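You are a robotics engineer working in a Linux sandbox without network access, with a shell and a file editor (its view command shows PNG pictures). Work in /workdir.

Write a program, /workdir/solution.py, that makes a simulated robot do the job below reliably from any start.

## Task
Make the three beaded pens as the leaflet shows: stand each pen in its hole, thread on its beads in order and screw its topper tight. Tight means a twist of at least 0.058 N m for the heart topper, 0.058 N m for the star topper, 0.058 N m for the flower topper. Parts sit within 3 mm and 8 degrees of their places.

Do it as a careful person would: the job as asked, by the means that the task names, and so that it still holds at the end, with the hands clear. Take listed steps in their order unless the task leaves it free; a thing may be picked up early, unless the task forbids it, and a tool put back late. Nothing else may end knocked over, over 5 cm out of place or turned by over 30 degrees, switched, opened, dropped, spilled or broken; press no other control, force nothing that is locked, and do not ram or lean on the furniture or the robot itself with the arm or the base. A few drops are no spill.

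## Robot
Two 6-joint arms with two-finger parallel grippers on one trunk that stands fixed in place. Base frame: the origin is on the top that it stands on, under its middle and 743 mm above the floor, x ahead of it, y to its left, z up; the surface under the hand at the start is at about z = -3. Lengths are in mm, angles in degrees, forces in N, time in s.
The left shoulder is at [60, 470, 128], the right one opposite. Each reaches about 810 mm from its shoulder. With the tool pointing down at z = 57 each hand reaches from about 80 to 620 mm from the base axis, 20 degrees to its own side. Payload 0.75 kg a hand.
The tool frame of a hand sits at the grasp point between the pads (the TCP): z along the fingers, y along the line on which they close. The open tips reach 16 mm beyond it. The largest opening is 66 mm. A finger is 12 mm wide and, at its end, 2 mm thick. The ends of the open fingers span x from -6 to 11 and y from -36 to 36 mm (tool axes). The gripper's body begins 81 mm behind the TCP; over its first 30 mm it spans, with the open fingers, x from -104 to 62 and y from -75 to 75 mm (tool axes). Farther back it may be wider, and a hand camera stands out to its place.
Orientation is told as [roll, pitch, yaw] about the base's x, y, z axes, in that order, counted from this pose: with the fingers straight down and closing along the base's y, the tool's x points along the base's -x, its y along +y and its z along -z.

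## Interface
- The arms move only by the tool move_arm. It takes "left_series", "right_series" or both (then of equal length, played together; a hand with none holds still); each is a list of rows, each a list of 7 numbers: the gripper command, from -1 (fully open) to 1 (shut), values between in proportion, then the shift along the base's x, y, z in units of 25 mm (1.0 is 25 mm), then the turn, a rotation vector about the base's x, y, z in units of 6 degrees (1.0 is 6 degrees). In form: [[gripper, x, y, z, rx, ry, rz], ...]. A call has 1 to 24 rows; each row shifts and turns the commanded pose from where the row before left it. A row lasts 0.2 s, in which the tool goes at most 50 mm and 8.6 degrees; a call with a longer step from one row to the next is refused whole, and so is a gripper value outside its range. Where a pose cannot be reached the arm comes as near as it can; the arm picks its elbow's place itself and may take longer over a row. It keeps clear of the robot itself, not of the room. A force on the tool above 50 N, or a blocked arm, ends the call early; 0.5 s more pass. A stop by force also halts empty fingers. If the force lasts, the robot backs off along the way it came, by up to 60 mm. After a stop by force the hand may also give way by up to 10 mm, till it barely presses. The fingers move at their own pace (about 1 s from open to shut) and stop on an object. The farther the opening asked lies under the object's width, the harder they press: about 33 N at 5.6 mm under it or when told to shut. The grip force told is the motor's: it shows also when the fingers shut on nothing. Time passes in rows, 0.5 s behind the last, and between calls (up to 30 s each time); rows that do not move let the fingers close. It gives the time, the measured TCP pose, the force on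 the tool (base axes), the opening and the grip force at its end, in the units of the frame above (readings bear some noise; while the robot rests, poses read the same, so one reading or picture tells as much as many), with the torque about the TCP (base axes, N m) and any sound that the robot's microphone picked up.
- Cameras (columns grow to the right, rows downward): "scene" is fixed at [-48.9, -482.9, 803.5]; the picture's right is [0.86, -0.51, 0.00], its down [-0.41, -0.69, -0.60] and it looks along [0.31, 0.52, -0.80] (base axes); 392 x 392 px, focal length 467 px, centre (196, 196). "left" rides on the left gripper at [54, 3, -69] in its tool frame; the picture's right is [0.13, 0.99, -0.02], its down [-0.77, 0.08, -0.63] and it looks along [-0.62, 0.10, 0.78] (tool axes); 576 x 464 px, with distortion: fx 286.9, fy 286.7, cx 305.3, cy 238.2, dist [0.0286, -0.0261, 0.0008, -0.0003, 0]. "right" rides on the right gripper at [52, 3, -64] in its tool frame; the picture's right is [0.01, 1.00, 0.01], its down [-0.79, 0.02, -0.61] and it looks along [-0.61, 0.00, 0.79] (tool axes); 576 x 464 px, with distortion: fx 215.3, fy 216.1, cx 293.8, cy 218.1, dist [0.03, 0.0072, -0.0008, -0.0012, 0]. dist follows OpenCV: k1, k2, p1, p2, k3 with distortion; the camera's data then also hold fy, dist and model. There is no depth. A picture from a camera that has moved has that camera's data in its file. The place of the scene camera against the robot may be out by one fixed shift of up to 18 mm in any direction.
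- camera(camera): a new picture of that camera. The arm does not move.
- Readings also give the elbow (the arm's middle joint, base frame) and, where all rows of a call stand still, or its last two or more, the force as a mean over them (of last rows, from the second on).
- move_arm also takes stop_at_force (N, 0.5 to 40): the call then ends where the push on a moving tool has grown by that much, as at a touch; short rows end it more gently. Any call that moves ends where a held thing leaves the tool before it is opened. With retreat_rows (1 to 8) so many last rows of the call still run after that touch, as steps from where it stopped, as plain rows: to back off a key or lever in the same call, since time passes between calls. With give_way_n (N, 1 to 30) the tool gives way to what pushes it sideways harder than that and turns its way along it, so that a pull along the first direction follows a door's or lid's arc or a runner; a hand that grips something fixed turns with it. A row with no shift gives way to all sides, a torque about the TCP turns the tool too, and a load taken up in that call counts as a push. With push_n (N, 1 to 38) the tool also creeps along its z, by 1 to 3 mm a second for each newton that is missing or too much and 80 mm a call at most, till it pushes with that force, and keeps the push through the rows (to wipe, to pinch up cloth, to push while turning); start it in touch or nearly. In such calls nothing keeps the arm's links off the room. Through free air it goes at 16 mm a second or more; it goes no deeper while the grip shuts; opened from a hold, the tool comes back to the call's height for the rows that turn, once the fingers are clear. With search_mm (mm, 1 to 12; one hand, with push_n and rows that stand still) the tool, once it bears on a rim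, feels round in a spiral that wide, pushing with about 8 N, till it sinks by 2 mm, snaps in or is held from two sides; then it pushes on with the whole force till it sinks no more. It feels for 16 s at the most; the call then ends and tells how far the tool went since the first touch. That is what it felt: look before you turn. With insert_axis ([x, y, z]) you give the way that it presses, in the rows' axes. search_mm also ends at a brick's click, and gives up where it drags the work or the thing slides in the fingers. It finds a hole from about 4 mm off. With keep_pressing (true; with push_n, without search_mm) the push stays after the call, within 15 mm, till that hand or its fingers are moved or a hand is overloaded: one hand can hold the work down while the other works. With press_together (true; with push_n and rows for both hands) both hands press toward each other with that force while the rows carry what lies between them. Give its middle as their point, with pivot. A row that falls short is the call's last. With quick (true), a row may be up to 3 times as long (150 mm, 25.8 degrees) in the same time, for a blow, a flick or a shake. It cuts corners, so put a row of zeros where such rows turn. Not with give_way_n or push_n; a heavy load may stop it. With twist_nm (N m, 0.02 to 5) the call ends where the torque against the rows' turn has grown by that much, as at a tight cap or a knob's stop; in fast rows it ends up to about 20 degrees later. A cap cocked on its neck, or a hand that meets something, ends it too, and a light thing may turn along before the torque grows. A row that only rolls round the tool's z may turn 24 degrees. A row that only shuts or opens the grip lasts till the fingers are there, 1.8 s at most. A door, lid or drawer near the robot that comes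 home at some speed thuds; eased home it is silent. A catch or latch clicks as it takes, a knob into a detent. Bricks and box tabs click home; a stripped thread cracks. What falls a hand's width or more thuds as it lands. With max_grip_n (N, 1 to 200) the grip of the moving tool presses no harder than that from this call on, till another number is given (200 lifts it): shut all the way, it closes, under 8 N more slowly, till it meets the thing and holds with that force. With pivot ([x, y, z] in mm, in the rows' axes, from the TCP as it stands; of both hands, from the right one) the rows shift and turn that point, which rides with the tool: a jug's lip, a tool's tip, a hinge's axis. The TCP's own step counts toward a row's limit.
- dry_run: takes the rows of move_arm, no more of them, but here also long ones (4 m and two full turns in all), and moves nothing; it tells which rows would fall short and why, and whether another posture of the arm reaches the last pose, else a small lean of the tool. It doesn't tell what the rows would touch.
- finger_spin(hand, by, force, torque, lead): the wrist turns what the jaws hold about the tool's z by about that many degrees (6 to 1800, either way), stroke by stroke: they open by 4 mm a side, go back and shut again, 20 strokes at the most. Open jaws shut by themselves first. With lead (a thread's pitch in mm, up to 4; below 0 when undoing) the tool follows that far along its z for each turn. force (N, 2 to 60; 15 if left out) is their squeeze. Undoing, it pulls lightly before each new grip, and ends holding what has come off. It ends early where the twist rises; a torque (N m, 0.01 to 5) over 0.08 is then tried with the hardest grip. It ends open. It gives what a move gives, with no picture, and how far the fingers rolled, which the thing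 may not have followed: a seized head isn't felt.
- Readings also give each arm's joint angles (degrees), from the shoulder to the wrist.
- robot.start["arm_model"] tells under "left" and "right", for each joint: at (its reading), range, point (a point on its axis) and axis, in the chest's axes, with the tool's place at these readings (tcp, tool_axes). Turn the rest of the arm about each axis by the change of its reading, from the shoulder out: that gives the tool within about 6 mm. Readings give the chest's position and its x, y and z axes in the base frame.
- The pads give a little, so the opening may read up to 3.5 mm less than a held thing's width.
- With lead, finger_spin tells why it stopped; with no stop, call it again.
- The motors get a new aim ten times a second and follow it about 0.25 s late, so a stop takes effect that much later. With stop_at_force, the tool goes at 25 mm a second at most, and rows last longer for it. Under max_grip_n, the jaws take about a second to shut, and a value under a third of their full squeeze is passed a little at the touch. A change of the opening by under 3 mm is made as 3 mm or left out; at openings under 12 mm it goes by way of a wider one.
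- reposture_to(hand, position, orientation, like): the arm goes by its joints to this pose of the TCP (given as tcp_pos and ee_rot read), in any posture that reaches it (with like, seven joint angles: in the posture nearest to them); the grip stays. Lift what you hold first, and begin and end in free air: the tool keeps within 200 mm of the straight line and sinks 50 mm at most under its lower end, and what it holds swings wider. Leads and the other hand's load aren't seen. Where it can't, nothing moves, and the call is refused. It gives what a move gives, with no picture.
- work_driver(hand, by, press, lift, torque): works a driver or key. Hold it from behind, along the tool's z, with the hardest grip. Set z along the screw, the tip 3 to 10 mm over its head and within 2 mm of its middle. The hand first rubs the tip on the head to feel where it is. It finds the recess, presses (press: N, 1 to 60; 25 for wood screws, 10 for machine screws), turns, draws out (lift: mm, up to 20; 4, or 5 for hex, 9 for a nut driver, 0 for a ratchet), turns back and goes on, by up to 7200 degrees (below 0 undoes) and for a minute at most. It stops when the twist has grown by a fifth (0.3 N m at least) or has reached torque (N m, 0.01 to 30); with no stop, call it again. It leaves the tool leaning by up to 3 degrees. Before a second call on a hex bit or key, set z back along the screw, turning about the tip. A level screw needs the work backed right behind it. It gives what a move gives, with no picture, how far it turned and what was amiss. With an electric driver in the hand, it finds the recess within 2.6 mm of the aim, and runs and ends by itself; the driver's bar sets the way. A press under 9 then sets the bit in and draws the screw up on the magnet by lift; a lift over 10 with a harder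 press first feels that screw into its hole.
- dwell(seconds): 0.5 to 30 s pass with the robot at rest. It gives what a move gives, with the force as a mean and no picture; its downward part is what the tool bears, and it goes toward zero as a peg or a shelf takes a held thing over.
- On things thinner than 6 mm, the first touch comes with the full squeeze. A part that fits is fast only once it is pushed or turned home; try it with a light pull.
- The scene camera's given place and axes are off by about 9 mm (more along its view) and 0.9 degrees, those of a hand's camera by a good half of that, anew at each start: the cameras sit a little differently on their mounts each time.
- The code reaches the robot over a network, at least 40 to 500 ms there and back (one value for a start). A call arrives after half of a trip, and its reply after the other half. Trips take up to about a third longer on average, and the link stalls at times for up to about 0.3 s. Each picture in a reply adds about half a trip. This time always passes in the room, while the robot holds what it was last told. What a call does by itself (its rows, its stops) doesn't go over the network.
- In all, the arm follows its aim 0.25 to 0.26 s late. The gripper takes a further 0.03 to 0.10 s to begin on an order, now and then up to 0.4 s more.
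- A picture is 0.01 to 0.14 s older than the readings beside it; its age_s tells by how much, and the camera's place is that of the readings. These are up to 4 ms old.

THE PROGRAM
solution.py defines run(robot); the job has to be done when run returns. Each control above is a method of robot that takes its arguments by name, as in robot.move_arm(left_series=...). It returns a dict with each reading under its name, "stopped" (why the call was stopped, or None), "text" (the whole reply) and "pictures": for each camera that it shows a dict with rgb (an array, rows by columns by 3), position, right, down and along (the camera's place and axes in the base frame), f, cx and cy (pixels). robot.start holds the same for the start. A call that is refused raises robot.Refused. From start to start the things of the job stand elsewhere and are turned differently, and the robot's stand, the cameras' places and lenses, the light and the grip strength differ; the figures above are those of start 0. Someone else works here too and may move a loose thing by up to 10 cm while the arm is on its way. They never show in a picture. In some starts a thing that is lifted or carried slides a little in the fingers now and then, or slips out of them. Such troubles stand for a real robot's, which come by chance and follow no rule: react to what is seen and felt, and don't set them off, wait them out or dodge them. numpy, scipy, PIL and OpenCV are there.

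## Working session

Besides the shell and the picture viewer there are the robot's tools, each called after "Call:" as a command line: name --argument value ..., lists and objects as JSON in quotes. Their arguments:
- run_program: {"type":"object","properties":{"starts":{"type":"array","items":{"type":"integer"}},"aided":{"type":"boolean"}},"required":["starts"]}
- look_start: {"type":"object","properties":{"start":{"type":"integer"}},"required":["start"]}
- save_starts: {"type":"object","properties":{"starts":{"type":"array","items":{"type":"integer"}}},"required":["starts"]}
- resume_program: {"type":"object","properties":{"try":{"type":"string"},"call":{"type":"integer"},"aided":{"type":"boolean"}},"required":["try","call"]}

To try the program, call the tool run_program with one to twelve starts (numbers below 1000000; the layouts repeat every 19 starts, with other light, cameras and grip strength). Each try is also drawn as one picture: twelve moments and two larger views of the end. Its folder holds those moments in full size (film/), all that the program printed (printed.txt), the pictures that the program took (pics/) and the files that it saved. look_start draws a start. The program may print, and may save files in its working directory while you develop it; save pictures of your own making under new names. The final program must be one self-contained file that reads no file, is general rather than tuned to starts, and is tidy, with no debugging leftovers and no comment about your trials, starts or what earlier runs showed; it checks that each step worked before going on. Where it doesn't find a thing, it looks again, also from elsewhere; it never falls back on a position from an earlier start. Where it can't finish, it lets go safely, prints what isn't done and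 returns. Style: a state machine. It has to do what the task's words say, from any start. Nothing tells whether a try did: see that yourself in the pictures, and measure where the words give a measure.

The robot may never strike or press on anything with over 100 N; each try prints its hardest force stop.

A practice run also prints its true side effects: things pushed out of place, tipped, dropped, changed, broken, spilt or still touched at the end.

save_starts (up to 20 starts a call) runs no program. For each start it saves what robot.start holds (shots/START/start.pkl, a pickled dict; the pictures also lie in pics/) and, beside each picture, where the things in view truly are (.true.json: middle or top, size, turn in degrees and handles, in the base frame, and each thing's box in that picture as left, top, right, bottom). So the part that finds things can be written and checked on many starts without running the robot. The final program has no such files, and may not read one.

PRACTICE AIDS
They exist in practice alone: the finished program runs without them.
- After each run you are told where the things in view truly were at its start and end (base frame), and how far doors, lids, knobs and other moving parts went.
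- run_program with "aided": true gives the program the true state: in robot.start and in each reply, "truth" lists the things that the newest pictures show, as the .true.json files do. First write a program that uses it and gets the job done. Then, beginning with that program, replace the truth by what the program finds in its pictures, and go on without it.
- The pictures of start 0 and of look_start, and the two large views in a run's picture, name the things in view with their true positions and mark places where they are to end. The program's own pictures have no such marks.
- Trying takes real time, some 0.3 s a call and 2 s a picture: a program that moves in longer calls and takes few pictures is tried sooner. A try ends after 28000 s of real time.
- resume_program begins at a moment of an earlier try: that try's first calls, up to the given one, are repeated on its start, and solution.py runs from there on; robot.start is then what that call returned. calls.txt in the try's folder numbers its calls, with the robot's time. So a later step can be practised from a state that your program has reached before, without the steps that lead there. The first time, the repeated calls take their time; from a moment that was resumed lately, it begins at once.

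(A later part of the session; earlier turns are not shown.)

```bash
cd /workdir && cat src/60_room.py src/65_scene.py src/70_plan.py
```

```text
# --------------------------------------------------------------------------- keeping clear of things

def finger_balls():
    balls = []
    for z in (15.2, 13, 10, 6, 1, -5, -12, -21, -32, -45, -60):
        x0, x1, y0, y1 = (np.interp(-z, -FINGER_SECTIONS[:, 0], column) for column in FINGER_SECTIONS[:, 1:].T)
        radius, y = (y1 - y0) / 2, (y0 + y1) / 2
        balls.append(ball_row([x0 + 0.8 * radius, y, z], [x1 - 0.8 * radius, y, z], radius, 3))
    return np.concatenate(balls)


FINGER_BALLS = finger_balls()
BODY_BALLS = np.r_[ball_row([0, -60, -88], [0, 60, -88], 28, 5), ball_row([-4, -30, -114], [-4, 30, -114], 39, 2),
                   ball_row([50, 0, -82], [46, 0, -112], 19, 2), ball_row([-88, 0, -118], [-55, 0, -125], 36, 2),
                   ball_row([0, 0, -155], [0, 0, -205], 45, 2)]
TRUNK_BALLS = np.r_[ball_row([0, 0, 0], [0, 0, 30], 60, 2), ball_row([0, 0, 90], [0, 0, 690], 42, 13)]
# An arm's foot, from the point of the base plane under its shoulder.
FOOT_BALLS = ball_row([0, 0, 20], [0, 0, 130], 72, 3)
FOOT_BOXES = np.array([[112, 108, 1], [102, 62, 11], [62, 102, 11]])


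def hand_balls(opening):
    finger = FINGER_BALLS + [0, opening / 2, 0, 0]
    return np.r_[finger, finger * [1, -1, 1, 1], BODY_BALLS]


def arm_balls(arm, q, carried):
    """Balls round the forearm and round what is fixed in the tool frame, for rows of joint angles."""
    elbow, wrist, tool = arm.links.chain(q)
    forearm = apply(arm.base, np.linspace(wrist, elbow, 7, axis=-2)[..., 1:, :])
    forearm = np.concatenate([forearm, np.full(forearm.shape[:-1] + (1,), 48.0)], -1)
    return np.concatenate([moved_balls(arm.base @ tool, carried), forearm], -2)


class Room:
    """What one arm has to keep clear of: the table, boxes and balls."""

    def __init__(self, table=-np.inf, boxes=(), balls=()):
        self.table, self.balls = table, np.concatenate([np.zeros((0, 4)), *balls])
        self.boxes = [(inverse(frame), half) for frame, half in boxes]

    def hides(self, eye, points):
        """Whether a box or ball lies between an eye and points."""
        hidden = np.zeros(points.shape[:-1], bool)
        for back, half in self.boxes:
            hidden |= crosses_box(apply(back, eye), apply(back, points), half)
        flat = points.reshape(-1, 3)
        if not len(flat) or not len(self.balls):
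            return hidden
        middle = flat.mean(0)
        aside = norm(across(self.balls[:, :3] - eye, unit(middle - eye))) - self.balls[:, 3]
        return hidden | crosses_balls(eye, points, self.balls[aside < norm(flat - middle).max()])

    def clearance(self, balls):
        """The least gap that each set of balls leaves."""
        sets = balls.reshape((-1,) + balls.shape[-2:])
        gaps = [self.gaps(sets[k:k + 20]).min(-1) for k in range(0, len(sets), 20)]
        return np.concatenate(gaps + [np.zeros(0)]).reshape(balls.shape[:-2])

    def gaps(self, balls):
        return self.free(balls[..., :3]) - balls[..., 3]

    def free(self, points):
        """How far points are from the nearest thing; balls over 70 mm away may be left out."""
        centres = points.reshape(-1, 3)
        gaps = centres[:, 2] - self.table
        for back, half in self.boxes:
            beyond = np.abs(apply(back, centres)) - half
            gaps = np.minimum(gaps, norm(np.maximum(beyond, 0)) + np.minimum(beyond.max(-1), 0))
        near = self.balls[np.all((self.balls[:, :3] > centres.min(0, initial=1e6) - 70 - self.balls[:, 3:])
                                 & (self.balls[:, :3] < centres.max(0, initial=-1e6) + 70 + self.balls[:, 3:]), 1)]
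        if len(near):
            gaps = np.minimum(gaps, (cdist(centres, near[:, :3]) - near[:, 3]).min(1))
        return gaps.reshape(points.shape[:-1])

    def passable(self, arm, corners, carried, margin):
        """Whether a joint path keeps its margin, which near the path's ends may be as small as it is there."""
        steps = [int(np.abs(b - a) @ [550, 550, 400, 200, 200, 100] / 12) + 2 for a, b in zip(corners, corners[1:])]
        path = np.concatenate([np.linspace(a, b, n) for a, b, n in zip(corners, corners[1:], steps)])
        balls = arm_balls(arm, path, carried)
        gaps = self.clearance(balls)
        along = np.append(0, np.cumsum(norm(np.diff(balls[:, 0, :3], axis=0))))
        allowed = np.minimum(gaps[0] + 0.15 * along, gaps[-1] + 0.15 * (along[-1] - along)) - 3
        return np.all(gaps >= np.minimum(allowed, margin))

    def route(self, arm, goal, carried):
        """The corners of a free joint path from where the arm is to goal."""
        start, rng = arm.joints, np.random.default_rng(0)
        low, high = sorted(arm.forward(np.array([start, goal]))[:, 2, 3])
        ways = [[]] + [[arm.raised(start, z), arm.raised(goal, z)] for z in (low + 40, high + 30, 170, 240, 320)]
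        for margin in (14, 7):
            for vias in ways:
                if self.passable(arm, [start, *vias, goal], carried, margin):
                    return [*vias, goal]
        for _ in range(40):
            ends = [arm.raised(q, rng.uniform(low, 330), rng.uniform(0, 120)) for q in (start, goal)]
            between = np.mean(ends + [arm.rest], 0) + rng.normal(size=6) * 0.2
            if np.isfinite(arm.solve(arm.forward(between))).all():
                vias = [ends[0], between, ends[1]]
                if self.passable(arm, [start, *vias, goal], carried, 8):
                    return [*vias, goal]
        raise Setback(f"the {arm.side} arm finds no free way")



# --------------------------------------------------------------------------- the work place

def cheapest(bounds, extra, limit=1200):
    """The index of the least of bounds + extra(indices) and that sum; extra is worked out only as needed."""
    order = np.argsort(bounds)[:limit]
    order = order[np.isfinite(bounds[order])]
    best, least = None, np.inf
    for first in range(0, len(order), 20):
        some = order[first:first + 20]
        if bounds[some[0]] >= least:
            break
        costs = bounds[some] + extra(some)
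        if costs.min() < least:
            best, least = some[costs.argmin()], costs.min()
    return best, least


def crowding(gaps, least, ample):
    """A cost that grows as gaps fall under ample, and is infinite under least."""
    return np.where(gaps < least, np.inf, 2.5 * np.maximum(ample - gaps, 0) / (ample - least))


def elevation(directions):
    return np.arcsin(unit(directions)[..., 2])


def rising(degrees):
    """A wish for a camera at an elevation."""
    return lambda toward: 3 * np.abs(elevation(toward) - degrees * DEG)


class Scene:
    """All that is known of the work place, with the moves and looks that keep clear of it."""

    def __init__(self, arms, kit, leaflet, heaps):
        self.arms, self.kit, self.leaflet, self.parts = arms, kit, leaflet, []
        feet = [pose(place=arm.links.shoulder * [1, 1, 0]) for arm in arms]
        self.boxes = [leaflet.box()] + [(foot, half) for foot in feet for half in FOOT_BOXES]
        self.heaps = heaps
        self.balls = [TRUNK_BALLS, heaps, kit.pin_balls()] + [moved_balls(foot, FOOT_BALLS) for foot in feet]

    def other(self, arm):
        return self.arms[1 - self.arms.index(arm)]

    def nearest_first(self, point):
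        return sorted(self.arms, key=lambda arm: norm(arm.links.shoulder - point))

    @staticmethod
    def carried(arm):
        """Balls round a hand and its load, in the tool frame."""
        hand = hand_balls(arm.opening)
        return np.r_[hand, arm.load.balls(arm.hold)] if arm.load else hand

    def part_balls(self, without=(), wobble=0.0):
        held = [arm.load for arm in self.arms]
        return [part.balls() + [0, 0, 0, wobble * bool(part.fitted_in)] for part in self.parts
                if part.frame is not None and part not in held and part not in without]

    def ground(self):
        return Room(self.kit.table, [self.kit.board_box()])

    def room(self, without=(), more=(), ground=True):
        """Everything but the arms and some parts; more is a list of further balls."""
        boxes = self.boxes + [self.kit.stand_box()] + [self.kit.board_box()] * ground
        return Room(self.kit.table if ground else -np.inf, boxes, [*self.balls, *self.part_balls(without, 3), *more])

    def beside(self, arm, margin=8):
        """Balls round the other arm."""
        other = self.other(arm)
        return arm_balls(other, other.joints, self.carried(other)) + [0, 0, 0, margin]

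    def go(self, arm, goal, without=()):
        """Takes an arm to a posture by a free way."""
        if not np.isfinite(goal).all():
            raise Setback(f"the {arm.side} arm cannot reach there")
        arm.move(self.room(without, [self.beside(arm)]).route(arm, goal, self.carried(arm)))
        if not arm.aim_known:
            arm.set_aim(goal)

    def park(self, arm):
        if np.abs(arm.joints - arm.rest).max() > 5 * DEG:
            self.go(arm, arm.rest)

    def screens(self, arm):
        """What may block an arm's view."""
        other = self.other(arm)
        return Room(boxes=[self.kit.stand_box(-1.5), self.leaflet.box()],
                    balls=[TRUNK_BALLS - [0, 0, 0, 8], arm_balls(other, other.joints, hand_balls(other.opening) + [0, 0, 0, 2])])

    def look(self, arm):
        view = arm.look()
        view.hiding = self.screens(arm)
        return view

    def vantage(self, arm, points, wish, distances, without, more):
        """The posture from which an arm best sees some points, and its cost.

        wish gives the cost of each direction from the points to the camera.
        """
        headings, pitches, sights, distance = np.array(list(itertools.product(
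            np.arange(0, 360, 15) * DEG, np.arange(-36, 61, 12) * DEG, np.array([14, 30]) * DEG, distances))).T
        axes = tool_axes(headings, pitches)
        toward = -(axes @ about(1, -sights))[..., 2]
        middle = points.mean(0)
        eyes = middle + toward * distance[:, None]
        q = arm.solve(pose(axes, eyes - axes @ arm.eye[:3, 3]))
        room, screens = self.room(more=[self.beside(arm, 15), *more]), self.screens(arm)
        parts, hand = Room(balls=[*self.part_balls(without), self.heaps]), hand_balls(FULL_OPENING)

        def hindrance(some):
            hidden = np.array([np.mean(screens.hides(eye, points) | parts.hides(eye, points)) for eye in eyes[some]])
            return crowding(room.clearance(arm_balls(arm, q[some], hand)), 12, 24) + np.where(hidden > 0.6, np.inf, 8 * hidden)

        travel = np.nan_to_num(np.abs(q - arm.joints).max(-1))
        against_leaflet = Room(boxes=[self.leaflet.box()]).hides(middle, middle - toward * (
            (middle[2] - self.kit.table) / np.maximum(toward[:, 2:], 0.1)))
        best, cost = cheapest(0.6 * arm.strain(q) + 0.3 * travel + wish(toward) + np.abs(distance - distances[0]) / 60
                              + 0.8 * against_leaflet, hindrance)
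        return (None if best is None else q[best]), cost

    def turn_to(self, arms, points, wish, distances=(150, 185, 225, 290), without=(), more=()):
        """Takes the best placed of some free arms to a vantage on some points. Returns that arm, or None."""
        arm, (q, _) = min(((arm, self.vantage(arm, points, wish, distances, without, more)) for arm in arms),
                          key=lambda choice: choice[1][1])
        if q is None:
            return None
        self.go(arm, q)
        if arm.opening < FULL_OPENING - 8:
            arm.open()
        return arm

    def new_view(self, points, views=(), wish=rising(50), **options):
        """A view of some points from another side than that of some views."""
        def apart(toward):
            angles = [angle_between(toward, view.place - points.mean(0)) for view in views]
            return wish(toward) + 4 * sum(np.exp(-(angle / (45 * DEG)) ** 2) for angle in angles)

        arm = self.turn_to([arm for arm in self.arms if not arm.load and arm.way_out is None], points, apart, **options)
        if arm is None:
            raise Setback("no hand can get a view")
        return self.look(arm)

    def two_views(self, points, **options):
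        first = self.new_view(points, **options)
        return [first, self.new_view(points, [first], **options)]

    def refresh_near(self, part, views):
        """Looks among some views for the loose neighbours of a part that are not where they were."""
        chart = None
        for other in self.parts:
            if other is part or other.fitted_in or other.frame is not None and (
                    norm(other.middle - part.middle) > 150 or other.match(other.frame, views, 2.2) > 0.3):
                continue
            chart = chart or Chart(self.kit, views)
            frame = chart.find(other, self.room([other]), other.LIKELY + 0.1)
            other.frame = other.frame if frame is None else frame


# --------------------------------------------------------------------------- choosing grasps

HOVER = 38.0        # height from which a hand comes down on a part, and to which it lifts it
BACK_OFF = 42.0     # how far a hand draws back along its fingers from a standing pen
BARREL_OPENING = 27.0


def drawn_back(tools, by=BACK_OFF):
    return tools @ pose(place=-by * EZ)


class Grasp(NamedTuple):
    arm: Arm
    frame: np.ndarray       # the part's frame
    hold: np.ndarray        # the same in the tool frame
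    width: float
    opening: float
    cost: float

    @property
    def tool(self):
        return self.frame @ inverse(self.hold)


class Planner:
    """Chooses arms and poses."""

    def __init__(self, scene):
        self.scene = scene

    def pinches(self, hold, opening):
        """Tool poses for a hold, raised a little where the fingertips would touch the surface, with their costs."""
        closings = np.r_[hold.closings, -hold.closings]
        down, pitches = unit(across(-EZ, closings)), np.arange(-56, 57, 7) * DEG
        axes = (np.stack([np.cross(closings, down), closings, down], -1)[:, None] @ about(1, pitches)).reshape(-1, 3, 3)
        tools = pose(axes, hold.point - axes @ PINCH)
        tips = moved_balls(tools, hand_balls(opening)[hand_balls(opening)[:, 2] > 0])
        lift = np.maximum(np.max(self.scene.kit.floor(tips[..., :3]) + 1.8 + tips[..., 3] - tips[..., 2], -1), 0)
        costs = (np.tile(hold.costs, 2)[:, None] + 0.5 * pitches ** 2).ravel() + 0.2 * lift
        return shifted(tools, lift[:, None] * EZ)[lift < 4.6], costs[lift < 4.6]

    def grasps(self, arm, part, failed=()):
        """The ways in which an arm can take a part, one for each way that it then sits in the fingers."""
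        ground, room, found = self.scene.ground(), self.scene.room([part], ground=False), []
        for hold, (slack, price) in itertools.product(part.holds(), ((16, 0), (8, 0.8))):
            tools, costs = self.pinches(hold, hold.width + slack)
            q, above = arm.solve(tools), arm.solve(shifted(tools, HOVER * EZ))
            costs = costs + price + 0.6 * np.maximum(arm.strain(q), arm.strain(above))
            costs += sum(2 * np.exp(-(norm(tools[:, :3, 1:3].reshape(-1, 6) - tool[:3, 1:3].ravel()) / 0.4) ** 2)
                         + np.abs(tools[:, :3, 1] @ tool[:3, 1]) ** 8 for tool in failed)
            some = np.flatnonzero(np.isfinite(costs) & (np.abs(q - above).max(-1) < 0.8))
            balls = arm_balls(arm, q[some], hand_balls(hold.width + slack))
            clear = ground.clearance(balls + [0, 0, 0, 0.15] * balls[..., 3:]) > 1
            some, balls = some[clear], balls[clear]
            gaps = np.minimum(room.clearance(balls), room.clearance(balls + [0, 0, HOVER / 2, 0]))
            for tool, cost in zip(tools[some], costs[some] + crowding(gaps, 0.3, 6)):
                found += [Grasp(arm, frame, inverse(tool) @ frame, hold.width, hold.width + slack, cost)
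                          for frame in part.ways_up() if np.isfinite(cost)]
        found.sort(key=lambda grasp: -grasp.cost)
        return list({tuple(np.round(np.r_[grasp.hold[:3, 2] * 9, grasp.hold[:3, 3] / 8])): grasp for grasp in found}.values())

    def placing(self, part, seat, grasps):
        """Of one arm's grasps the best one to fit a part, the tool's pose as it meets the seat, and the cost."""
        if not grasps:
            return None, None, np.inf
        arm = grasps[0].arm
        frames = pose(about(2, np.arange(0, 360, 10) * DEG), seat.at(seat.MOUTH) - EZ * part.ENTRY * part.scale)
        tools = (frames @ inverse(np.array([grasp.hold for grasp in grasps]))[:, None]).reshape(-1, 4, 4)
        deep = shifted(tools, -part.PUSHED * EZ)
        q = np.array([arm.solve(poses) for poses in (shifted(tools, 25 * EZ), deep, drawn_back(deep))])
        costs = np.repeat([grasp.cost for grasp in grasps], len(frames)) + arm.strain(q).max(0)
        sight = elevation(tools[:, :3, :3] @ (arm.eye[:3, 3] - PINCH))
        costs += 1.5 * np.maximum(np.abs(sight - 20 * DEG) - 15 * DEG, 0)
        room, own = self.scene.room([part, seat]), Room(balls=self.scene.part_balls([part]))

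        def hindrance(some):
            hand = hand_balls(max(grasps[k // len(frames)].width for k in some) + RELEASE)
            balls = arm_balls(arm, q[:, some], hand)
            return (crowding(room.clearance(balls).min(0), 2, 12) + np.where(own.clearance(balls).min(0) < 2, np.inf, 0)
                    + np.where(np.ptp(q[:, some], axis=0).max(-1) > 0.8, np.inf, 0))

        best, cost = cheapest(costs, hindrance)
        return (None, None, cost) if best is None else (grasps[best // len(frames)], tools[best], cost)

    def direct(self, part, seat, failed=()):
        """The best grasp that takes a part straight to its seat, or None, and its cost."""
        choices = [self.placing(part, seat, self.grasps(arm, part, failed)) for arm in self.scene.arms]
        return min(choices, key=lambda choice: choice[2])[::2]

    def resting_places(self, part, toward):
        """Sets of frames, each turned round one spot, in which a part can be set down; the handiest spots first."""
        kit, room = self.scene.kit, self.scene.room([part], ground=False)
        spots = np.array(list(itertools.product(range(110, 480, 15), range(-390, 391, 15), [0.0])))
        spots[:, 2] = kit.floor(spots)
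        level = np.all(kit.floor(spots[:, None] + 28 * ring(8)) == spots[:, 2:], 1) & (spots[:, 2] < kit.top)
        costs = (np.abs(norm(spots - toward.links.shoulder) - 370) + 0.15 * norm(spots - part.middle)
                 + 3 * np.maximum(70 - room.free(spots), 0) + np.where(level, 0, np.inf))
        axes = about(2, np.arange(0, 360, 30) * DEG) @ part.laid_flat()
        frames = pose(axes, -axes[..., 2] * part.MIDDLE * part.scale)
        frames = shifted(frames, -EZ * np.min(part.balls(frames[0]) @ [0, 0, 1, -1]))
        while np.isfinite(costs.min()):
            spot = spots[costs.argmin()]
            balls = part.balls(shifted(frames, spot))
            free = (room.clearance(balls) > 8) & np.all(kit.floor(balls[..., :3]) == spot[2], -1)
            costs[norm(spots - spot) < (60 if free.any() else 1)] = np.inf
            if free.any():
                yield shifted(frames[free], spot)

    def setting_down(self, part, grasps, frame):
        """Of one arm's grasps the best one to set a part down in a frame, and its cost."""
        arm, room, ground = grasps[0].arm, self.scene.room([part], ground=False), self.scene.ground()
        tools = frame @ inverse(np.array([grasp.hold for grasp in grasps]))
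        q = arm.solve(np.array([tools, shifted(tools, HOVER * EZ)]))

        def hindrance(some):
            balls = arm_balls(arm, q[0, some], hand_balls(grasps[0].width + RELEASE))
            return crowding(room.clearance(balls), 1, 8) + 3 * crowding(ground.clearance(balls), -14, 0)

        best, cost = cheapest(np.array([grasp.cost for grasp in grasps]) + 0.6 * arm.strain(q).max(0), hindrance)
        return (None if best is None else grasps[best]), cost

    def detour(self, part, seat, grasps_by_arm):
        """A grasp, and a frame in which to set a part down so that it can then be taken straight to its seat."""
        lying, best = part.frame, (None, None, np.inf)
        places = self.resting_places(part, self.scene.nearest_first(seat.middle)[0])
        try:
            for tried, frames in enumerate(list(itertools.islice(places, 8))):
                for frame, grasps in itertools.product(frames, filter(None, grasps_by_arm)):
                    grasp, cost = self.setting_down(part, grasps, frame)
                    if cost < best[2]:
                        part.frame = frame
                        cost += min(self.direct(part, seat)[1], 50)
                        best = min(best, (grasp, frame, cost), key=lambda way: way[2])
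                if best[2] < 6 + 2 * tried:
                    break
        finally:
            part.frame = lying
        return best[:2]

    @staticmethod
    def over(arm, topper):
        """The posture in which an arm holds a topper's faces from above with most wrist roll ahead, or None."""
        point = topper.at(topper.MIDDLE)
        square = topper.frame[:3, :3] @ about(2, [0, np.pi]) @ TOOL_DOWN
        hinge = np.cross(EZ, unit(across(arm.links.shoulder - point, EZ)))
        for tilt in np.arange(0, 8, 0.5) * DEG:
            axes = turn(hinge * tilt) @ square
            q = arm.solve(pose(axes, point - axes[..., 2] * PINCH[2]))
            q = q[q[:, 2] > arm.links.crank + 14 * DEG]
            if len(q):
                return q[np.argmin(q[:, 5] * arm.links.signs[5])]
        return None

    def turners(self, topper):
        """The arms that can turn a topper, the nearest first."""
        return [arm for arm in self.scene.nearest_first(topper.middle) if self.over(arm, topper) is not None]

    def screwing(self, pen, topper):
        """The arm that is to turn a topper, and the pose in which the other holds the pen's barrel."""
        headings, pitches, rolls, heights, depths = np.array(list(itertools.product(
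            np.arange(0, 360, 4) * DEG, np.arange(54, 97, 7) * DEG, (0, np.pi), (20, 28), (3, 0)))).T
        axes = tool_axes(headings, pitches) @ about(2, rolls)
        tools = pose(axes, pen.at(Hole.DEPTH + heights[:, None]) - axes @ PINCH + axes[..., 2] * depths[:, None])
        for turner in self.turners(topper):
            holder = self.scene.other(turner)
            swept = arm_balls(turner, self.over(turner, topper) + np.outer(np.arange(0, 360, 30) * DEG, ROLL), hand_balls(46))
            room = self.scene.room([pen], [swept[swept[..., 3] > 8] + [0, 0, 0, 8]])
            q = holder.solve(np.array([tools, drawn_back(tools)]))
            costs = 0.6 * holder.strain(q).max(0) - 0.1 * depths + np.where(np.ptp(q, axis=0).max(-1) < 0.6, 0, np.inf)
            best, _ = cheapest(costs, lambda some: crowding(
                room.clearance(arm_balls(holder, q[:, some], hand_balls(BARREL_OPENING))).min(0), -1.5, 10), 3000)
            if best is not None:
                return turner, tools[best]
        raise Setback(f"the hands find no room to tighten the {topper}")
```

```bash
cd /workdir && cat src/50_parts.py
```

```text
# --------------------------------------------------------------------------- the parts

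def best_views(views, point, count):
    """A few of the views that show the surroundings of a point: sharp ones, from different sides."""
    around = point + np.r_[12 * ring(6), [[0, 0, 0]]]
    worth = np.array([view.arm.clarity * view.sees(around).mean() ** 3 / view.grain(point) for view in views])
    sides = unit([view.place - point for view in views])
    chosen = []
    while len(chosen) < count and worth.max() > 0.01:
        best = worth.argmax()
        chosen.append(views[best])
        worth = worth * np.minimum(0.2 + angle_between(sides, sides[best]) / (40 * DEG), 1)
        worth[best] = 0
    return chosen


class Hold(NamedTuple):
    """Ways to pinch a part at one point."""

    point: np.ndarray
    closings: np.ndarray    # lines on which the fingers may close
    width: float
    costs: np.ndarray


class Part:
    """A loose part. The z axis of its frame points up once it is fitted."""

    BALLS = np.zeros((0, 4))    # its rough shape
    MIDDLE = 0.0                # height of the middle of its coloured body
    LYING = 0.0                 # height of its axis where it lies on a surface
    SPREAD = np.zeros(6)        # how far a first guess at its frame may be off
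    BULK = 17.0                 # rough radius of its coloured body
    LIKELY = 0.48               # the least score at which it counts as seen
    FOLD = 1                    # how often its body looks the same in a turn about its y axis
    ENTRY = 0.0                 # height of the end that meets its seat
    PUSHED, ENOUGH = 0.0, 0.0   # how far it is led onto its seat, and from how far on it may be let go
    PLAY, SLANT = 0.0, 0.0      # how far off the seat's line and direction it may be there
    WATCHED, WATCHED_FROM = (), 0   # heights over that end to watch meanwhile, and the elevation to do so from
    GRIP = 200                  # the most squeeze in N with which it is carried

    def __init__(self, colour, scale):
        self.colour, self.scale, self.frame = colour, scale, None
        self.fitted_in = None   # the seat that it is on
        self.last_seen = None

    def __str__(self):
        return f"{self.colour} {type(self).__name__.lower()}"

    @property
    def axis(self):
        return self.frame[:3, 2]

    @property
    def middle(self):
        return self.at(self.MIDDLE)

    def at(self, height, frame=None):
        return apply(self.frame if frame is None else frame, EZ * height * self.scale)

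    def balls(self, frame=None):
        return moved_balls(self.frame if frame is None else frame, self.BALLS * self.scale)

    def body(self, eye):
        """The outer edges of its coloured body, in its own frame and size."""
        raise NotImplementedError

    def metal(self, eye):
        """The outer edges of its metal piece."""
        return []

    def details(self, eye):
        """Further edges that help a close fit."""
        return []

    def outline(self, frames, view, pieces=None):
        eye = eye_in(frames, self.scale, view)
        edges = [edge for piece in pieces or (self.body, self.metal, self.details) for edge in piece(eye)]
        return Outline.joined(edges).placed(frames, self.scale)

    def nudged(self, frames, values):
        """Frames shifted, and turned about the part's middle."""
        middle = pose(place=EZ * self.MIDDLE * self.scale)
        return nudged(frames @ middle, values) @ inverse(middle)

    def resting(self, spot):
        """The ways in which it may rest with its middle over a spot of a surface."""
        axes = about(2, np.arange(0, 360, 15) * DEG) @ about(0, 90 * DEG)
        return pose(axes, spot + (EZ * self.LYING - axes[..., 2] * self.MIDDLE) * self.scale)

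    def holds(self):
        """The ways to pinch it as it lies."""
        raise NotImplementedError

    def ways_up(self):
        """The frames that describe it equally well."""
        return [self.frame]

    def laid_flat(self):
        """Its axes after the least turn with which it rests on a level surface."""
        raise NotImplementedError

    def axis_seen(self, views):
        """Whether the views show which way it points."""
        return True

    def aspect(self, toward):
        """How poorly a camera in each of some directions would show how it lies."""
        return rising(50)(toward)

    def seated(self, seat):
        """The frames that it may have on a seat."""
        raise NotImplementedError

    def squared(self, hold):
        """Its frame in the tool's once the pads have pressed it straight."""
        return hold

    def lose(self):
        self.last_seen = self.last_seen if self.frame is None else self.middle
        self.frame = self.fitted_in = None

    def match(self, frames, views, step=1.3, piece=None):
        """For each of some frames, how well the views show the body, or another piece, there; 0 to 1."""
        total, count = 0.0, 0.0
        for view in views:
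            points, outward, seen, paints = self.outline(frames, view, [piece or self.body])
            offset = outward * max(step, 1.3 * view.grain(points.reshape(-1, 3)[0]))
            inner, outer = view.colours(view.project(points - offset)), view.colours(view.project(points + offset))
            score = view.likeness(inner, paints) * (0.2 + 0.8 * ramp(contrast(inner, outer), 0.08, 0.12))
            score = score * (1 - 0.6 * view.likeness(outer, paints) * (paints > PAINT["white"]))
            visible = view.sees(points)
            total = total + np.sum(seen * np.where(visible, score, 0.1), -1)
            count = count + np.sum(seen * np.where(visible, 1, 0.3), -1)
        return total / np.maximum(count, 1)

    def distinct(self, frames, count):
        """The first few frames that differ clearly from each other."""
        balls, chosen, left = self.balls(frames), [], np.arange(len(frames))
        while len(left) and len(chosen) < count:
            chosen.append(left[0])
            left = left[norm(balls[left] - balls[left[0]]).max(-1) > 6]
        return frames[chosen]

    def search(self, frames, views, spread):
        """The frames near some first guesses that suit the body best, by a narrowing random search."""
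        rng = np.random.default_rng(0)
        frames = self.distinct(frames[np.argsort(-self.match(frames, views, 2.2))], 6)
        for narrowing in 0.62 ** np.arange(5):
            steps = rng.normal(size=(len(frames), 30, 6)) * spread * narrowing
            steps[:, 0] = 0
            tried = self.nudged(np.repeat(frames, 30, 0), steps.reshape(-1, 6))
            scores = self.match(tried, views, max(2.2 * narrowing, 0.9)).reshape(-1, 30)
            frames = tried[np.arange(len(frames)) * 30 + scores.argmax(1)][np.argsort(-scores.max(1))]
        return self.distinct(frames, 2)

    def fitted(self, frame, views, spread, pieces=None):
        """A frame after a fit to the edges, and how well it then suits the views."""
        fit = Fit(views, lambda values, view: self.outline(self.nudged(frame, values), view, pieces),
                  spread, (3, 2, 1.5))
        frame = self.nudged(frame, fit.values)
        return frame, float(np.sqrt(fit.share * self.match(frame, views)))

    def righted(self, frame, views):
        """Of the frames in which the body looks the same, the one that suits the rest of the part."""
        twins = self.nudged(frame, np.outer(np.arange(self.FOLD), [0, 0, 0, 0, 2 * np.pi / self.FOLD, 0]))
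        places = [self.outline(twin, views[0], [self.metal]).points.mean(0) for twin in twins]
        return twins[np.argmax([self.match(twin, best_views(views, place, 5), 1.3, self.metal)
                                for twin, place in zip(twins, places)])]

    def found(self, guesses, views):
        """Its frame near some first guesses, and how well that suits the views."""
        close = best_views(views, self.at(self.MIDDLE, guesses[0]), 4)
        if not close:
            return guesses[0], 0.0
        frame, score = max((self.fitted(frame, close, self.SPREAD, [self.body])
                            for frame in self.search(guesses, close, self.SPREAD)), key=lambda result: result[1])
        return self.fitted(self.righted(frame, views), close, self.SPREAD) if score > 0.3 else (frame, score)

    def refound(self, views, spread, guesses=None):
        """Its frame after a small move, and how well that suits the views."""
        stayed = self.fitted(self.frame, views, spread)
        starts = self.search(self.frame[None] if guesses is None else guesses, views, spread)
        moved = max((self.fitted(frame, views, spread) for frame in starts), key=lambda result: result[1])
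        return moved if moved[1] > stayed[1] + 0.02 else stayed


class Hole(Part):
    """A hole of the stand, as a pen's seat. The frame lies in its mouth and moves with the stand."""

    DEPTH, MOUTH = 36.0, 0.0
    WOBBLE = np.array([2, 2, 1e-6, 1e-6, 1e-6, 0.02])
    BALLS = ball_row(-100 * EY, 100 * EY, 0, 3)

    def __init__(self, kit, index):
        self.kit, self.offset = kit, pose(place=EY * (1 - index) * HOLE_PITCH * kit.scale)
        self.colour, self.scale, self.beads = "any", kit.scale, []

    def __str__(self):
        return "stand"

    @property
    def frame(self):
        return self.kit.frame @ self.offset

    def put(self, frame):
        self.kit.frame = frame @ inverse(self.offset)

    def body(self, eye):
        middle = self.offset[:3, 3] / self.scale
        return [stand_outline(eye + middle).shifted(-middle)]

    def swayed(self):
        """The frames into which a touch may have brought it."""
        return self.nudged(self.frame, np.random.default_rng(0).normal(size=(60, 6)) * self.WOBBLE
                           * np.linspace(0, 2, 60)[:, None])


class Pen(Part):
    """The frame lies at the writing tip. A standing pen is the seat of its beads and its topper."""

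    CONE, BARREL, COLLAR, LENGTH = 11.0, 79.0, 82.0, 142.3      # heights at which its pieces end
    RADIUS, ROD_RADIUS = 6.0, 1.5
    MIDDLE, LYING, CRADLED, FOLD = 45.0, RADIUS, 15.0, 2
    SPREAD = np.array([3, 3, 14, 0.08, 0.08, 1e-6])
    BALLS = np.r_[[[0, 0, 3, 3]], ball_row(13 * EZ, 77 * EZ, RADIUS, 12), ball_row(85 * EZ, 141 * EZ, 1.8, 12)]
    PUSHED, ENOUGH, PLAY, SLANT = 23.0, 15.0, 4.0, 3 * DEG
    WATCHED, WATCHED_FROM = (3, 15, 30, 45), 28
    MOUTH, WOBBLE = LENGTH, np.array([1, 1, 0.1, 0.02, 0.02, 1e-6])

    def __init__(self, colour, scale):
        super().__init__(colour, scale)
        self.beads = []

    def bead_height(self, level):
        return self.COLLAR + Bead.HEIGHT * (level + 0.5)

    def riding(self, height):
        """The frame of something on the rod."""
        return self.frame @ pose(place=EZ * height * self.scale)

    def put(self, frame):
        self.frame = frame
        for level, bead in enumerate(self.beads):
            bead.frame = self.riding(self.bead_height(level))

    def seated(self, hole):
        leans = np.array(list(itertools.product(np.linspace(-3, 3, 11) * DEG, repeat=2)))
        half = pose(place=-EZ * Hole.DEPTH / 2 * self.scale)
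        return hole.frame @ half @ pose(turn(np.c_[leans, 0 * leans[:, 0]])) @ half

    def swayed(self):
        """The ways in which it may lean in its hole."""
        return self.seated(self.fitted_in)

    def cradle_balls(self):
        """Balls round the two cradles that it lies in."""
        side = unit(np.cross(self.axis, EZ))
        return np.concatenate([ball_row(self.at(height) - EZ * drop - 7 * side, self.at(height) - EZ * drop + 7 * side, 4.5, 3)
                               for height in (20.5, 72) for drop in (2, 9)])

    def body(self, eye):
        near = dot(ring(12), unit(eye * [1, 1, 0])) > 0.4
        foot = Hole.DEPTH if self.fitted_in else self.CONE
        edges = [flanks(eye, np.linspace(foot + 2, self.BARREL - 3, 12), self.RADIUS, self.colour),
                 circle(eye, self.CONE * EZ, self.RADIUS, 12, -99 * EZ, self.colour).only(near & (not self.fitted_in)),
                 circle(eye, self.BARREL * EZ, self.RADIUS, 12, 99 * EZ, self.colour).only(near & (not self.beads))]
        for level, bead in enumerate(self.beads):
            edge = bead.body(eye - self.bead_height(level) * EZ)[0]
            free = (np.abs(edge.outward[..., 2]) < 0.5) | (edge.outward[..., 2] > 0) & (bead is self.beads[-1])
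            edges.append(edge.shifted(self.bead_height(level) * EZ).only(free))
        return edges

    def metal(self, eye):
        bare = self.bead_height(len(self.beads) - 0.5) + 2
        return [flanks(eye, np.arange(self.LENGTH - 1, bare, -2.5), self.ROD_RADIUS)]

    def holds(self):
        rolls = np.array([0, -20, 20]) * DEG
        closings = turn(np.outer(rolls, self.axis)) @ unit(np.cross(self.axis, EZ))
        return [Hold(self.at(height), closings, 2 * self.RADIUS * self.scale, 2 * np.abs(rolls) + cost)
                for height, cost in ((54, 0), (48, 0.3), (62, 0.3))]

    def laid_flat(self):
        return swing(self.axis, across(self.axis + 1e-3 * EX, EZ)) @ self.frame[:3, :3]

    def squared(self, hold):
        return turned(hold, swing(hold[:3, 2], across(hold[:3, 2], EY)), PINCH)

    def resting(self, spot):
        return np.r_[super().resting(spot), super().resting(spot + EZ * (self.CRADLED - self.LYING) * self.scale)]


class Bead(Part):
    """The frame lies in the middle."""

    RADIUS, HEIGHT, MOUTH = 9.5, 18.0, 3.3
    LYING, BULK, LIKELY = 9.2, RADIUS, 0.58
    SPREAD = np.array([3, 3, 3, 0.15, 0.15, 1e-6])
    BALLS = np.array([[0, 0, 0, RADIUS]])
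    ENTRY, PUSHED, ENOUGH, PLAY, SLANT = -HEIGHT / 2, 12.0, 7.0, 3.8, 9 * DEG
    WATCHED, WATCHED_FROM = (-30, -12, -1, 3, 9), 38

    def body(self, eye):
        toward, near = unit(eye), self.RADIUS / np.maximum(norm(eye), 20)[..., None]
        side = unit(np.cross(toward, [0.53, 0.31, 0.79]))
        spokes = ring(28)[:, :1] * side + ring(28)[:, 1:2] * np.cross(toward, side)
        outward = toward * near + spokes * np.sqrt(1 - near ** 2)
        return [Outline.of(self.RADIUS * outward, outward, True, self.colour)]

    def details(self, eye):
        return [circle(eye, end * self.HEIGHT / 2, self.MOUTH, 12).only(dot(unit(eye), end) > 0.45) for end in (EZ, -EZ)]

    def resting(self, spot):
        return pose(place=spot + EZ * self.LYING * self.scale)[None]

    def holds(self):
        level = ring(16)[:8] @ about(2, np.arctan2(self.axis[1], self.axis[0])).T
        closings = unit(np.concatenate([level + rise * EZ for rise in (0, -0.25, 0.25)]))
        closings = closings[np.abs(closings @ self.axis) < 0.4]
        return [Hold(self.middle, closings, 2 * self.RADIUS * self.scale,
                     3 * np.abs(closings @ self.axis) + 2 * np.abs(closings[:, 2]))]

    def ways_up(self):
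        return [self.frame, self.frame @ pose(about(0, np.pi))]

    def laid_flat(self):
        return self.frame[:3, :3]

    def bore_evidence(self, middle, bores, views):
        """How strongly the views speak for a dark mouth at the ends of each of some bores, or against it."""
        side = unit(np.cross(bores, [0.53, 0.31, 0.79]))
        spokes = ring(10)[:, :1] * side[:, None] + ring(10)[:, 1:2] * np.cross(bores, side)[:, None]
        total = np.zeros(len(bores))
        for view in views:
            facing = bores @ unit(view.place - middle)
            ends = (bores * np.sign(facing)[:, None])[:, None]
            within, around = (middle + self.scale * (height * ends + radius * spokes)
                              for height, radius in ((8.8, 1.5), (8.1, 5.0)))
            dark, light = (view.colours(view.project(points)).max(-1) for points in (within, around))
            darkness = 1 - dark.mean(1) / np.maximum(np.percentile(light, 30, axis=1), 0.02)
            total += (np.clip(darkness, 0, 0.5) - 0.12) * ramp(np.abs(facing), 0.5, 0.3) * view.sees(around).all(1)
        return total

    def axis_seen(self, views):
        return self.bore_evidence(self.middle, self.axis[None], views)[0] > 0.25

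    def aspect(self, toward):
        return 0.6 * rising(45)(toward) + 3 * np.maximum(0.75 - np.abs(toward @ self.axis), 0)

    def seated(self, pen):
        return pen.riding(np.arange(pen.bead_height(len(pen.beads)), pen.LENGTH + 10, 3)[:, None])

    def refound(self, views, spread, guesses=None):
        frame, score = super().refound(views, spread, guesses)
        bores = dome(900) @ frame[:3, :3].T
        evidence = self.bore_evidence(frame[:3, 3], bores, views) - 0.15 * angle_between(bores, frame[:3, 2])
        if evidence.max() < 0.2:
            return frame, score
        return self.fitted(turned(frame, swing(frame[:3, 2], bores[evidence.argmax()]), frame[:3, 3]), views, spread)

    def righted(self, frame, views):
        middle, bores = frame[:3, 3], dome(900)
        evidence = self.bore_evidence(middle, bores, best_views(views, middle, 8))
        return pose(swing(EZ, bores[evidence.argmax()]), middle)


def heart_shape():
    t = np.linspace(0, 2 * np.pi, 40, endpoint=False)
    t = t + 0.38 * np.sin(2 * t) * np.abs(np.cos(t))
    rise = 13 * np.cos(t) - 5 * np.cos(2 * t) - 2 * np.cos(3 * t) - np.cos(4 * t)
    return np.c_[13.6 * np.sin(t) ** 3, 0 * t, 22.9 + 0.85 * rise]


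def star_shape():
    corners = ring(10)[:, [1, 2, 0]] * np.resize([14.8, 7.5], (10, 1)) + 21 * EZ
    return np.linspace(corners, np.roll(corners, -1, 0), 4, endpoint=False, axis=1).reshape(-1, 3)


def flower_shape():
    petals = 8.9 + 4.45 * np.abs(np.cos(np.arange(48) * np.pi / 8))
    return ring(48)[:, [1, 2, 0]] * petals[:, None] + 22.5 * EZ


class Topper(Part):
    """The frame lies in the socket's mouth; its y axis is at right angles to the faces."""

    SOCKET, SOCKET_RADIUS, LYING = 8.5, 5.4, 6.0
    SPREAD = np.array([2.5, 2.5, 2.5, 0.2, 0.15, 0.15])
    PUSHED, ENOUGH, PLAY, SLANT = 6.0, 2.2, 2.2, 5 * DEG
    WATCHED, WATCHED_FROM = (-3, 3, 10), 18
    RESTS, SEATED = 4.0, 5.0    # how far the rod is in the socket before the thread takes, and at the end
    # By colour: name, the face's outline, its middle and fold, and half the thickness.
    KINDS = {"red": ("heart", heart_shape(), 22.0, 1, 5.85),
             "yellow": ("star", star_shape(), 21.0, 5, 5.4),
             "orange": ("flower", flower_shape(), 22.5, 6, 5.4)}

    def __init__(self, colour, scale):
        super().__init__(colour, scale)
        self.name, self.corners, self.MIDDLE, self.FOLD, self.half_thickness = self.KINDS[colour]
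        following = np.roll(self.corners, -1, 0)
        self.edge, self.tangents = (self.corners + following) / 2, unit(following - self.corners)
        self.normals = np.cross(self.tangents, EY)
        spokes = self.corners - self.MIDDLE * EZ
        self.bearings, self.reaches = np.arctan2(spokes[:, 0], spokes[:, 2]), norm(spokes)
        rim_balls = self.corners[::4] - 5 * unit(spokes[::4])
        self.BALLS = np.r_[ball_row(5.5 * EZ, self.MIDDLE * EZ, 5.8, 3), np.c_[rim_balls, [5.5] * len(rim_balls)]]

    def __str__(self):
        return f"{self.name} topper"

    def passes(self, eye, points):
        """Whether the camera's rays through points pass the body by."""
        rays = eye - points
        slope = rays / np.where(np.abs(rays[..., 1:2]) < 1, 1, rays[..., 1:2])
        free = True
        for y in np.linspace(-1, 1, 4) * self.half_thickness:
            spot = points + slope * (y - points[..., 1:2]) - self.MIDDLE * EZ
            reach = np.interp(np.arctan2(spot[..., 0], spot[..., 2]), self.bearings, self.reaches, period=2 * np.pi)
            free = free & (np.hypot(spot[..., 0], spot[..., 2]) > reach)
        return free

    def body(self, eye):
        turned_to = dot(self.normals, eye - self.edge) > 0
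        face = np.where(turned_to == (eye[..., 1] > 0), -1, 1)[..., None] * EY
        points = self.edge + face * self.half_thickness
        ends = ((turned_to != np.roll(turned_to, 1, -1)) & (self.reaches > 11) & (self.corners[:, 2] > 12)
                & (np.abs(unit(eye)[..., 1]) < 0.75))
        return [rim(eye, points, self.tangents, self.normals + face,
                    self.passes(eye, points + 0.8 * self.normals), self.colour),
                rim(eye, self.corners, EY, self.normals + np.roll(self.normals, 1, 0), ends, self.colour)]

    def metal(self, eye):
        mouth = (dot(ring(12), eye) > 0) != (eye[..., 2] < 0)
        edges = [flanks(eye, np.linspace(1, self.SOCKET - 1.5, 4), self.SOCKET_RADIUS, "brass"),
                 circle(eye, 0, self.SOCKET_RADIUS, 12, -EZ, "brass").only(mouth)]
        return [edge.only(self.passes(eye, edge.points)) for edge in edges]

    def details(self, eye):
        points = self.edge + np.sign(eye[..., 1:2]) * EY * self.half_thickness
        seen = (dot(self.normals, unit(eye - self.edge)) > 0.25) & (np.abs(unit(eye)[..., 1]) > 0.3)
        return [rim(eye, points, self.tangents, self.normals, seen)]

    def resting(self, spot):
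        frames = np.r_[super().resting(spot), pose(about(2, np.arange(0, 180, 20) * DEG), spot)]
        return np.concatenate([shifted(frames, step) for step in [np.zeros(3), *(3.5 * ring(6))]])

    def holds(self):
        holds = [Hold(self.at(self.MIDDLE + 1), self.frame[None, :3, 1], 2 * self.LYING * self.scale, np.zeros(1))]
        corners = np.r_[self.corners, np.outer(np.linspace(-1, 1, 7), self.SOCKET_RADIUS * EX)]
        for slant, distance in itertools.product(np.arange(-75, 91, 15) * DEG, (-4.5, 0, 4.5)):
            chord = pose(about(1, slant), self.MIDDLE * EZ) @ pose(place=distance * EZ)
            along, _, aside = apply(inverse(chord), corners).T
            along, aside = along[np.abs(aside) < 9], aside[np.abs(aside) < 9]
            touches = [aside[np.abs(along - end) < 0.25] for end in (along.min(), along.max())]
            off_line = max(max(touch.min(), -touch.max(), 0) for touch in touches)
            if off_line < 2.8:
                point = apply(self.frame, apply(chord, EX * (along.min() + along.max()) / 2) * self.scale)
                holds.append(Hold(point, (self.frame @ chord)[None, :3, 0], np.ptp(along) * self.scale,
                                  np.full(1, (2.0 if slant else 0.5) + 0.6 * off_line)))
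        return [hold for hold in holds if abs(hold.closings[0, 2]) < 0.6]

    def seated(self, pen):
        return pen.riding(pen.LENGTH - self.RESTS) @ pose(about(2, np.arange(0, 180, 10) * DEG))

    def laid_flat(self):
        face = self.frame[:3, 1]
        return swing(self.axis if self.axis[2] > 0.8 else face * np.copysign(1, face[2]), EZ) @ self.frame[:3, :3]

    def squared(self, hold):
        face = hold[:3, 1]
        return turned(hold, swing(face, EY * face[1] if abs(face[1]) > 0.7 else across(face, EY)), PINCH)
```

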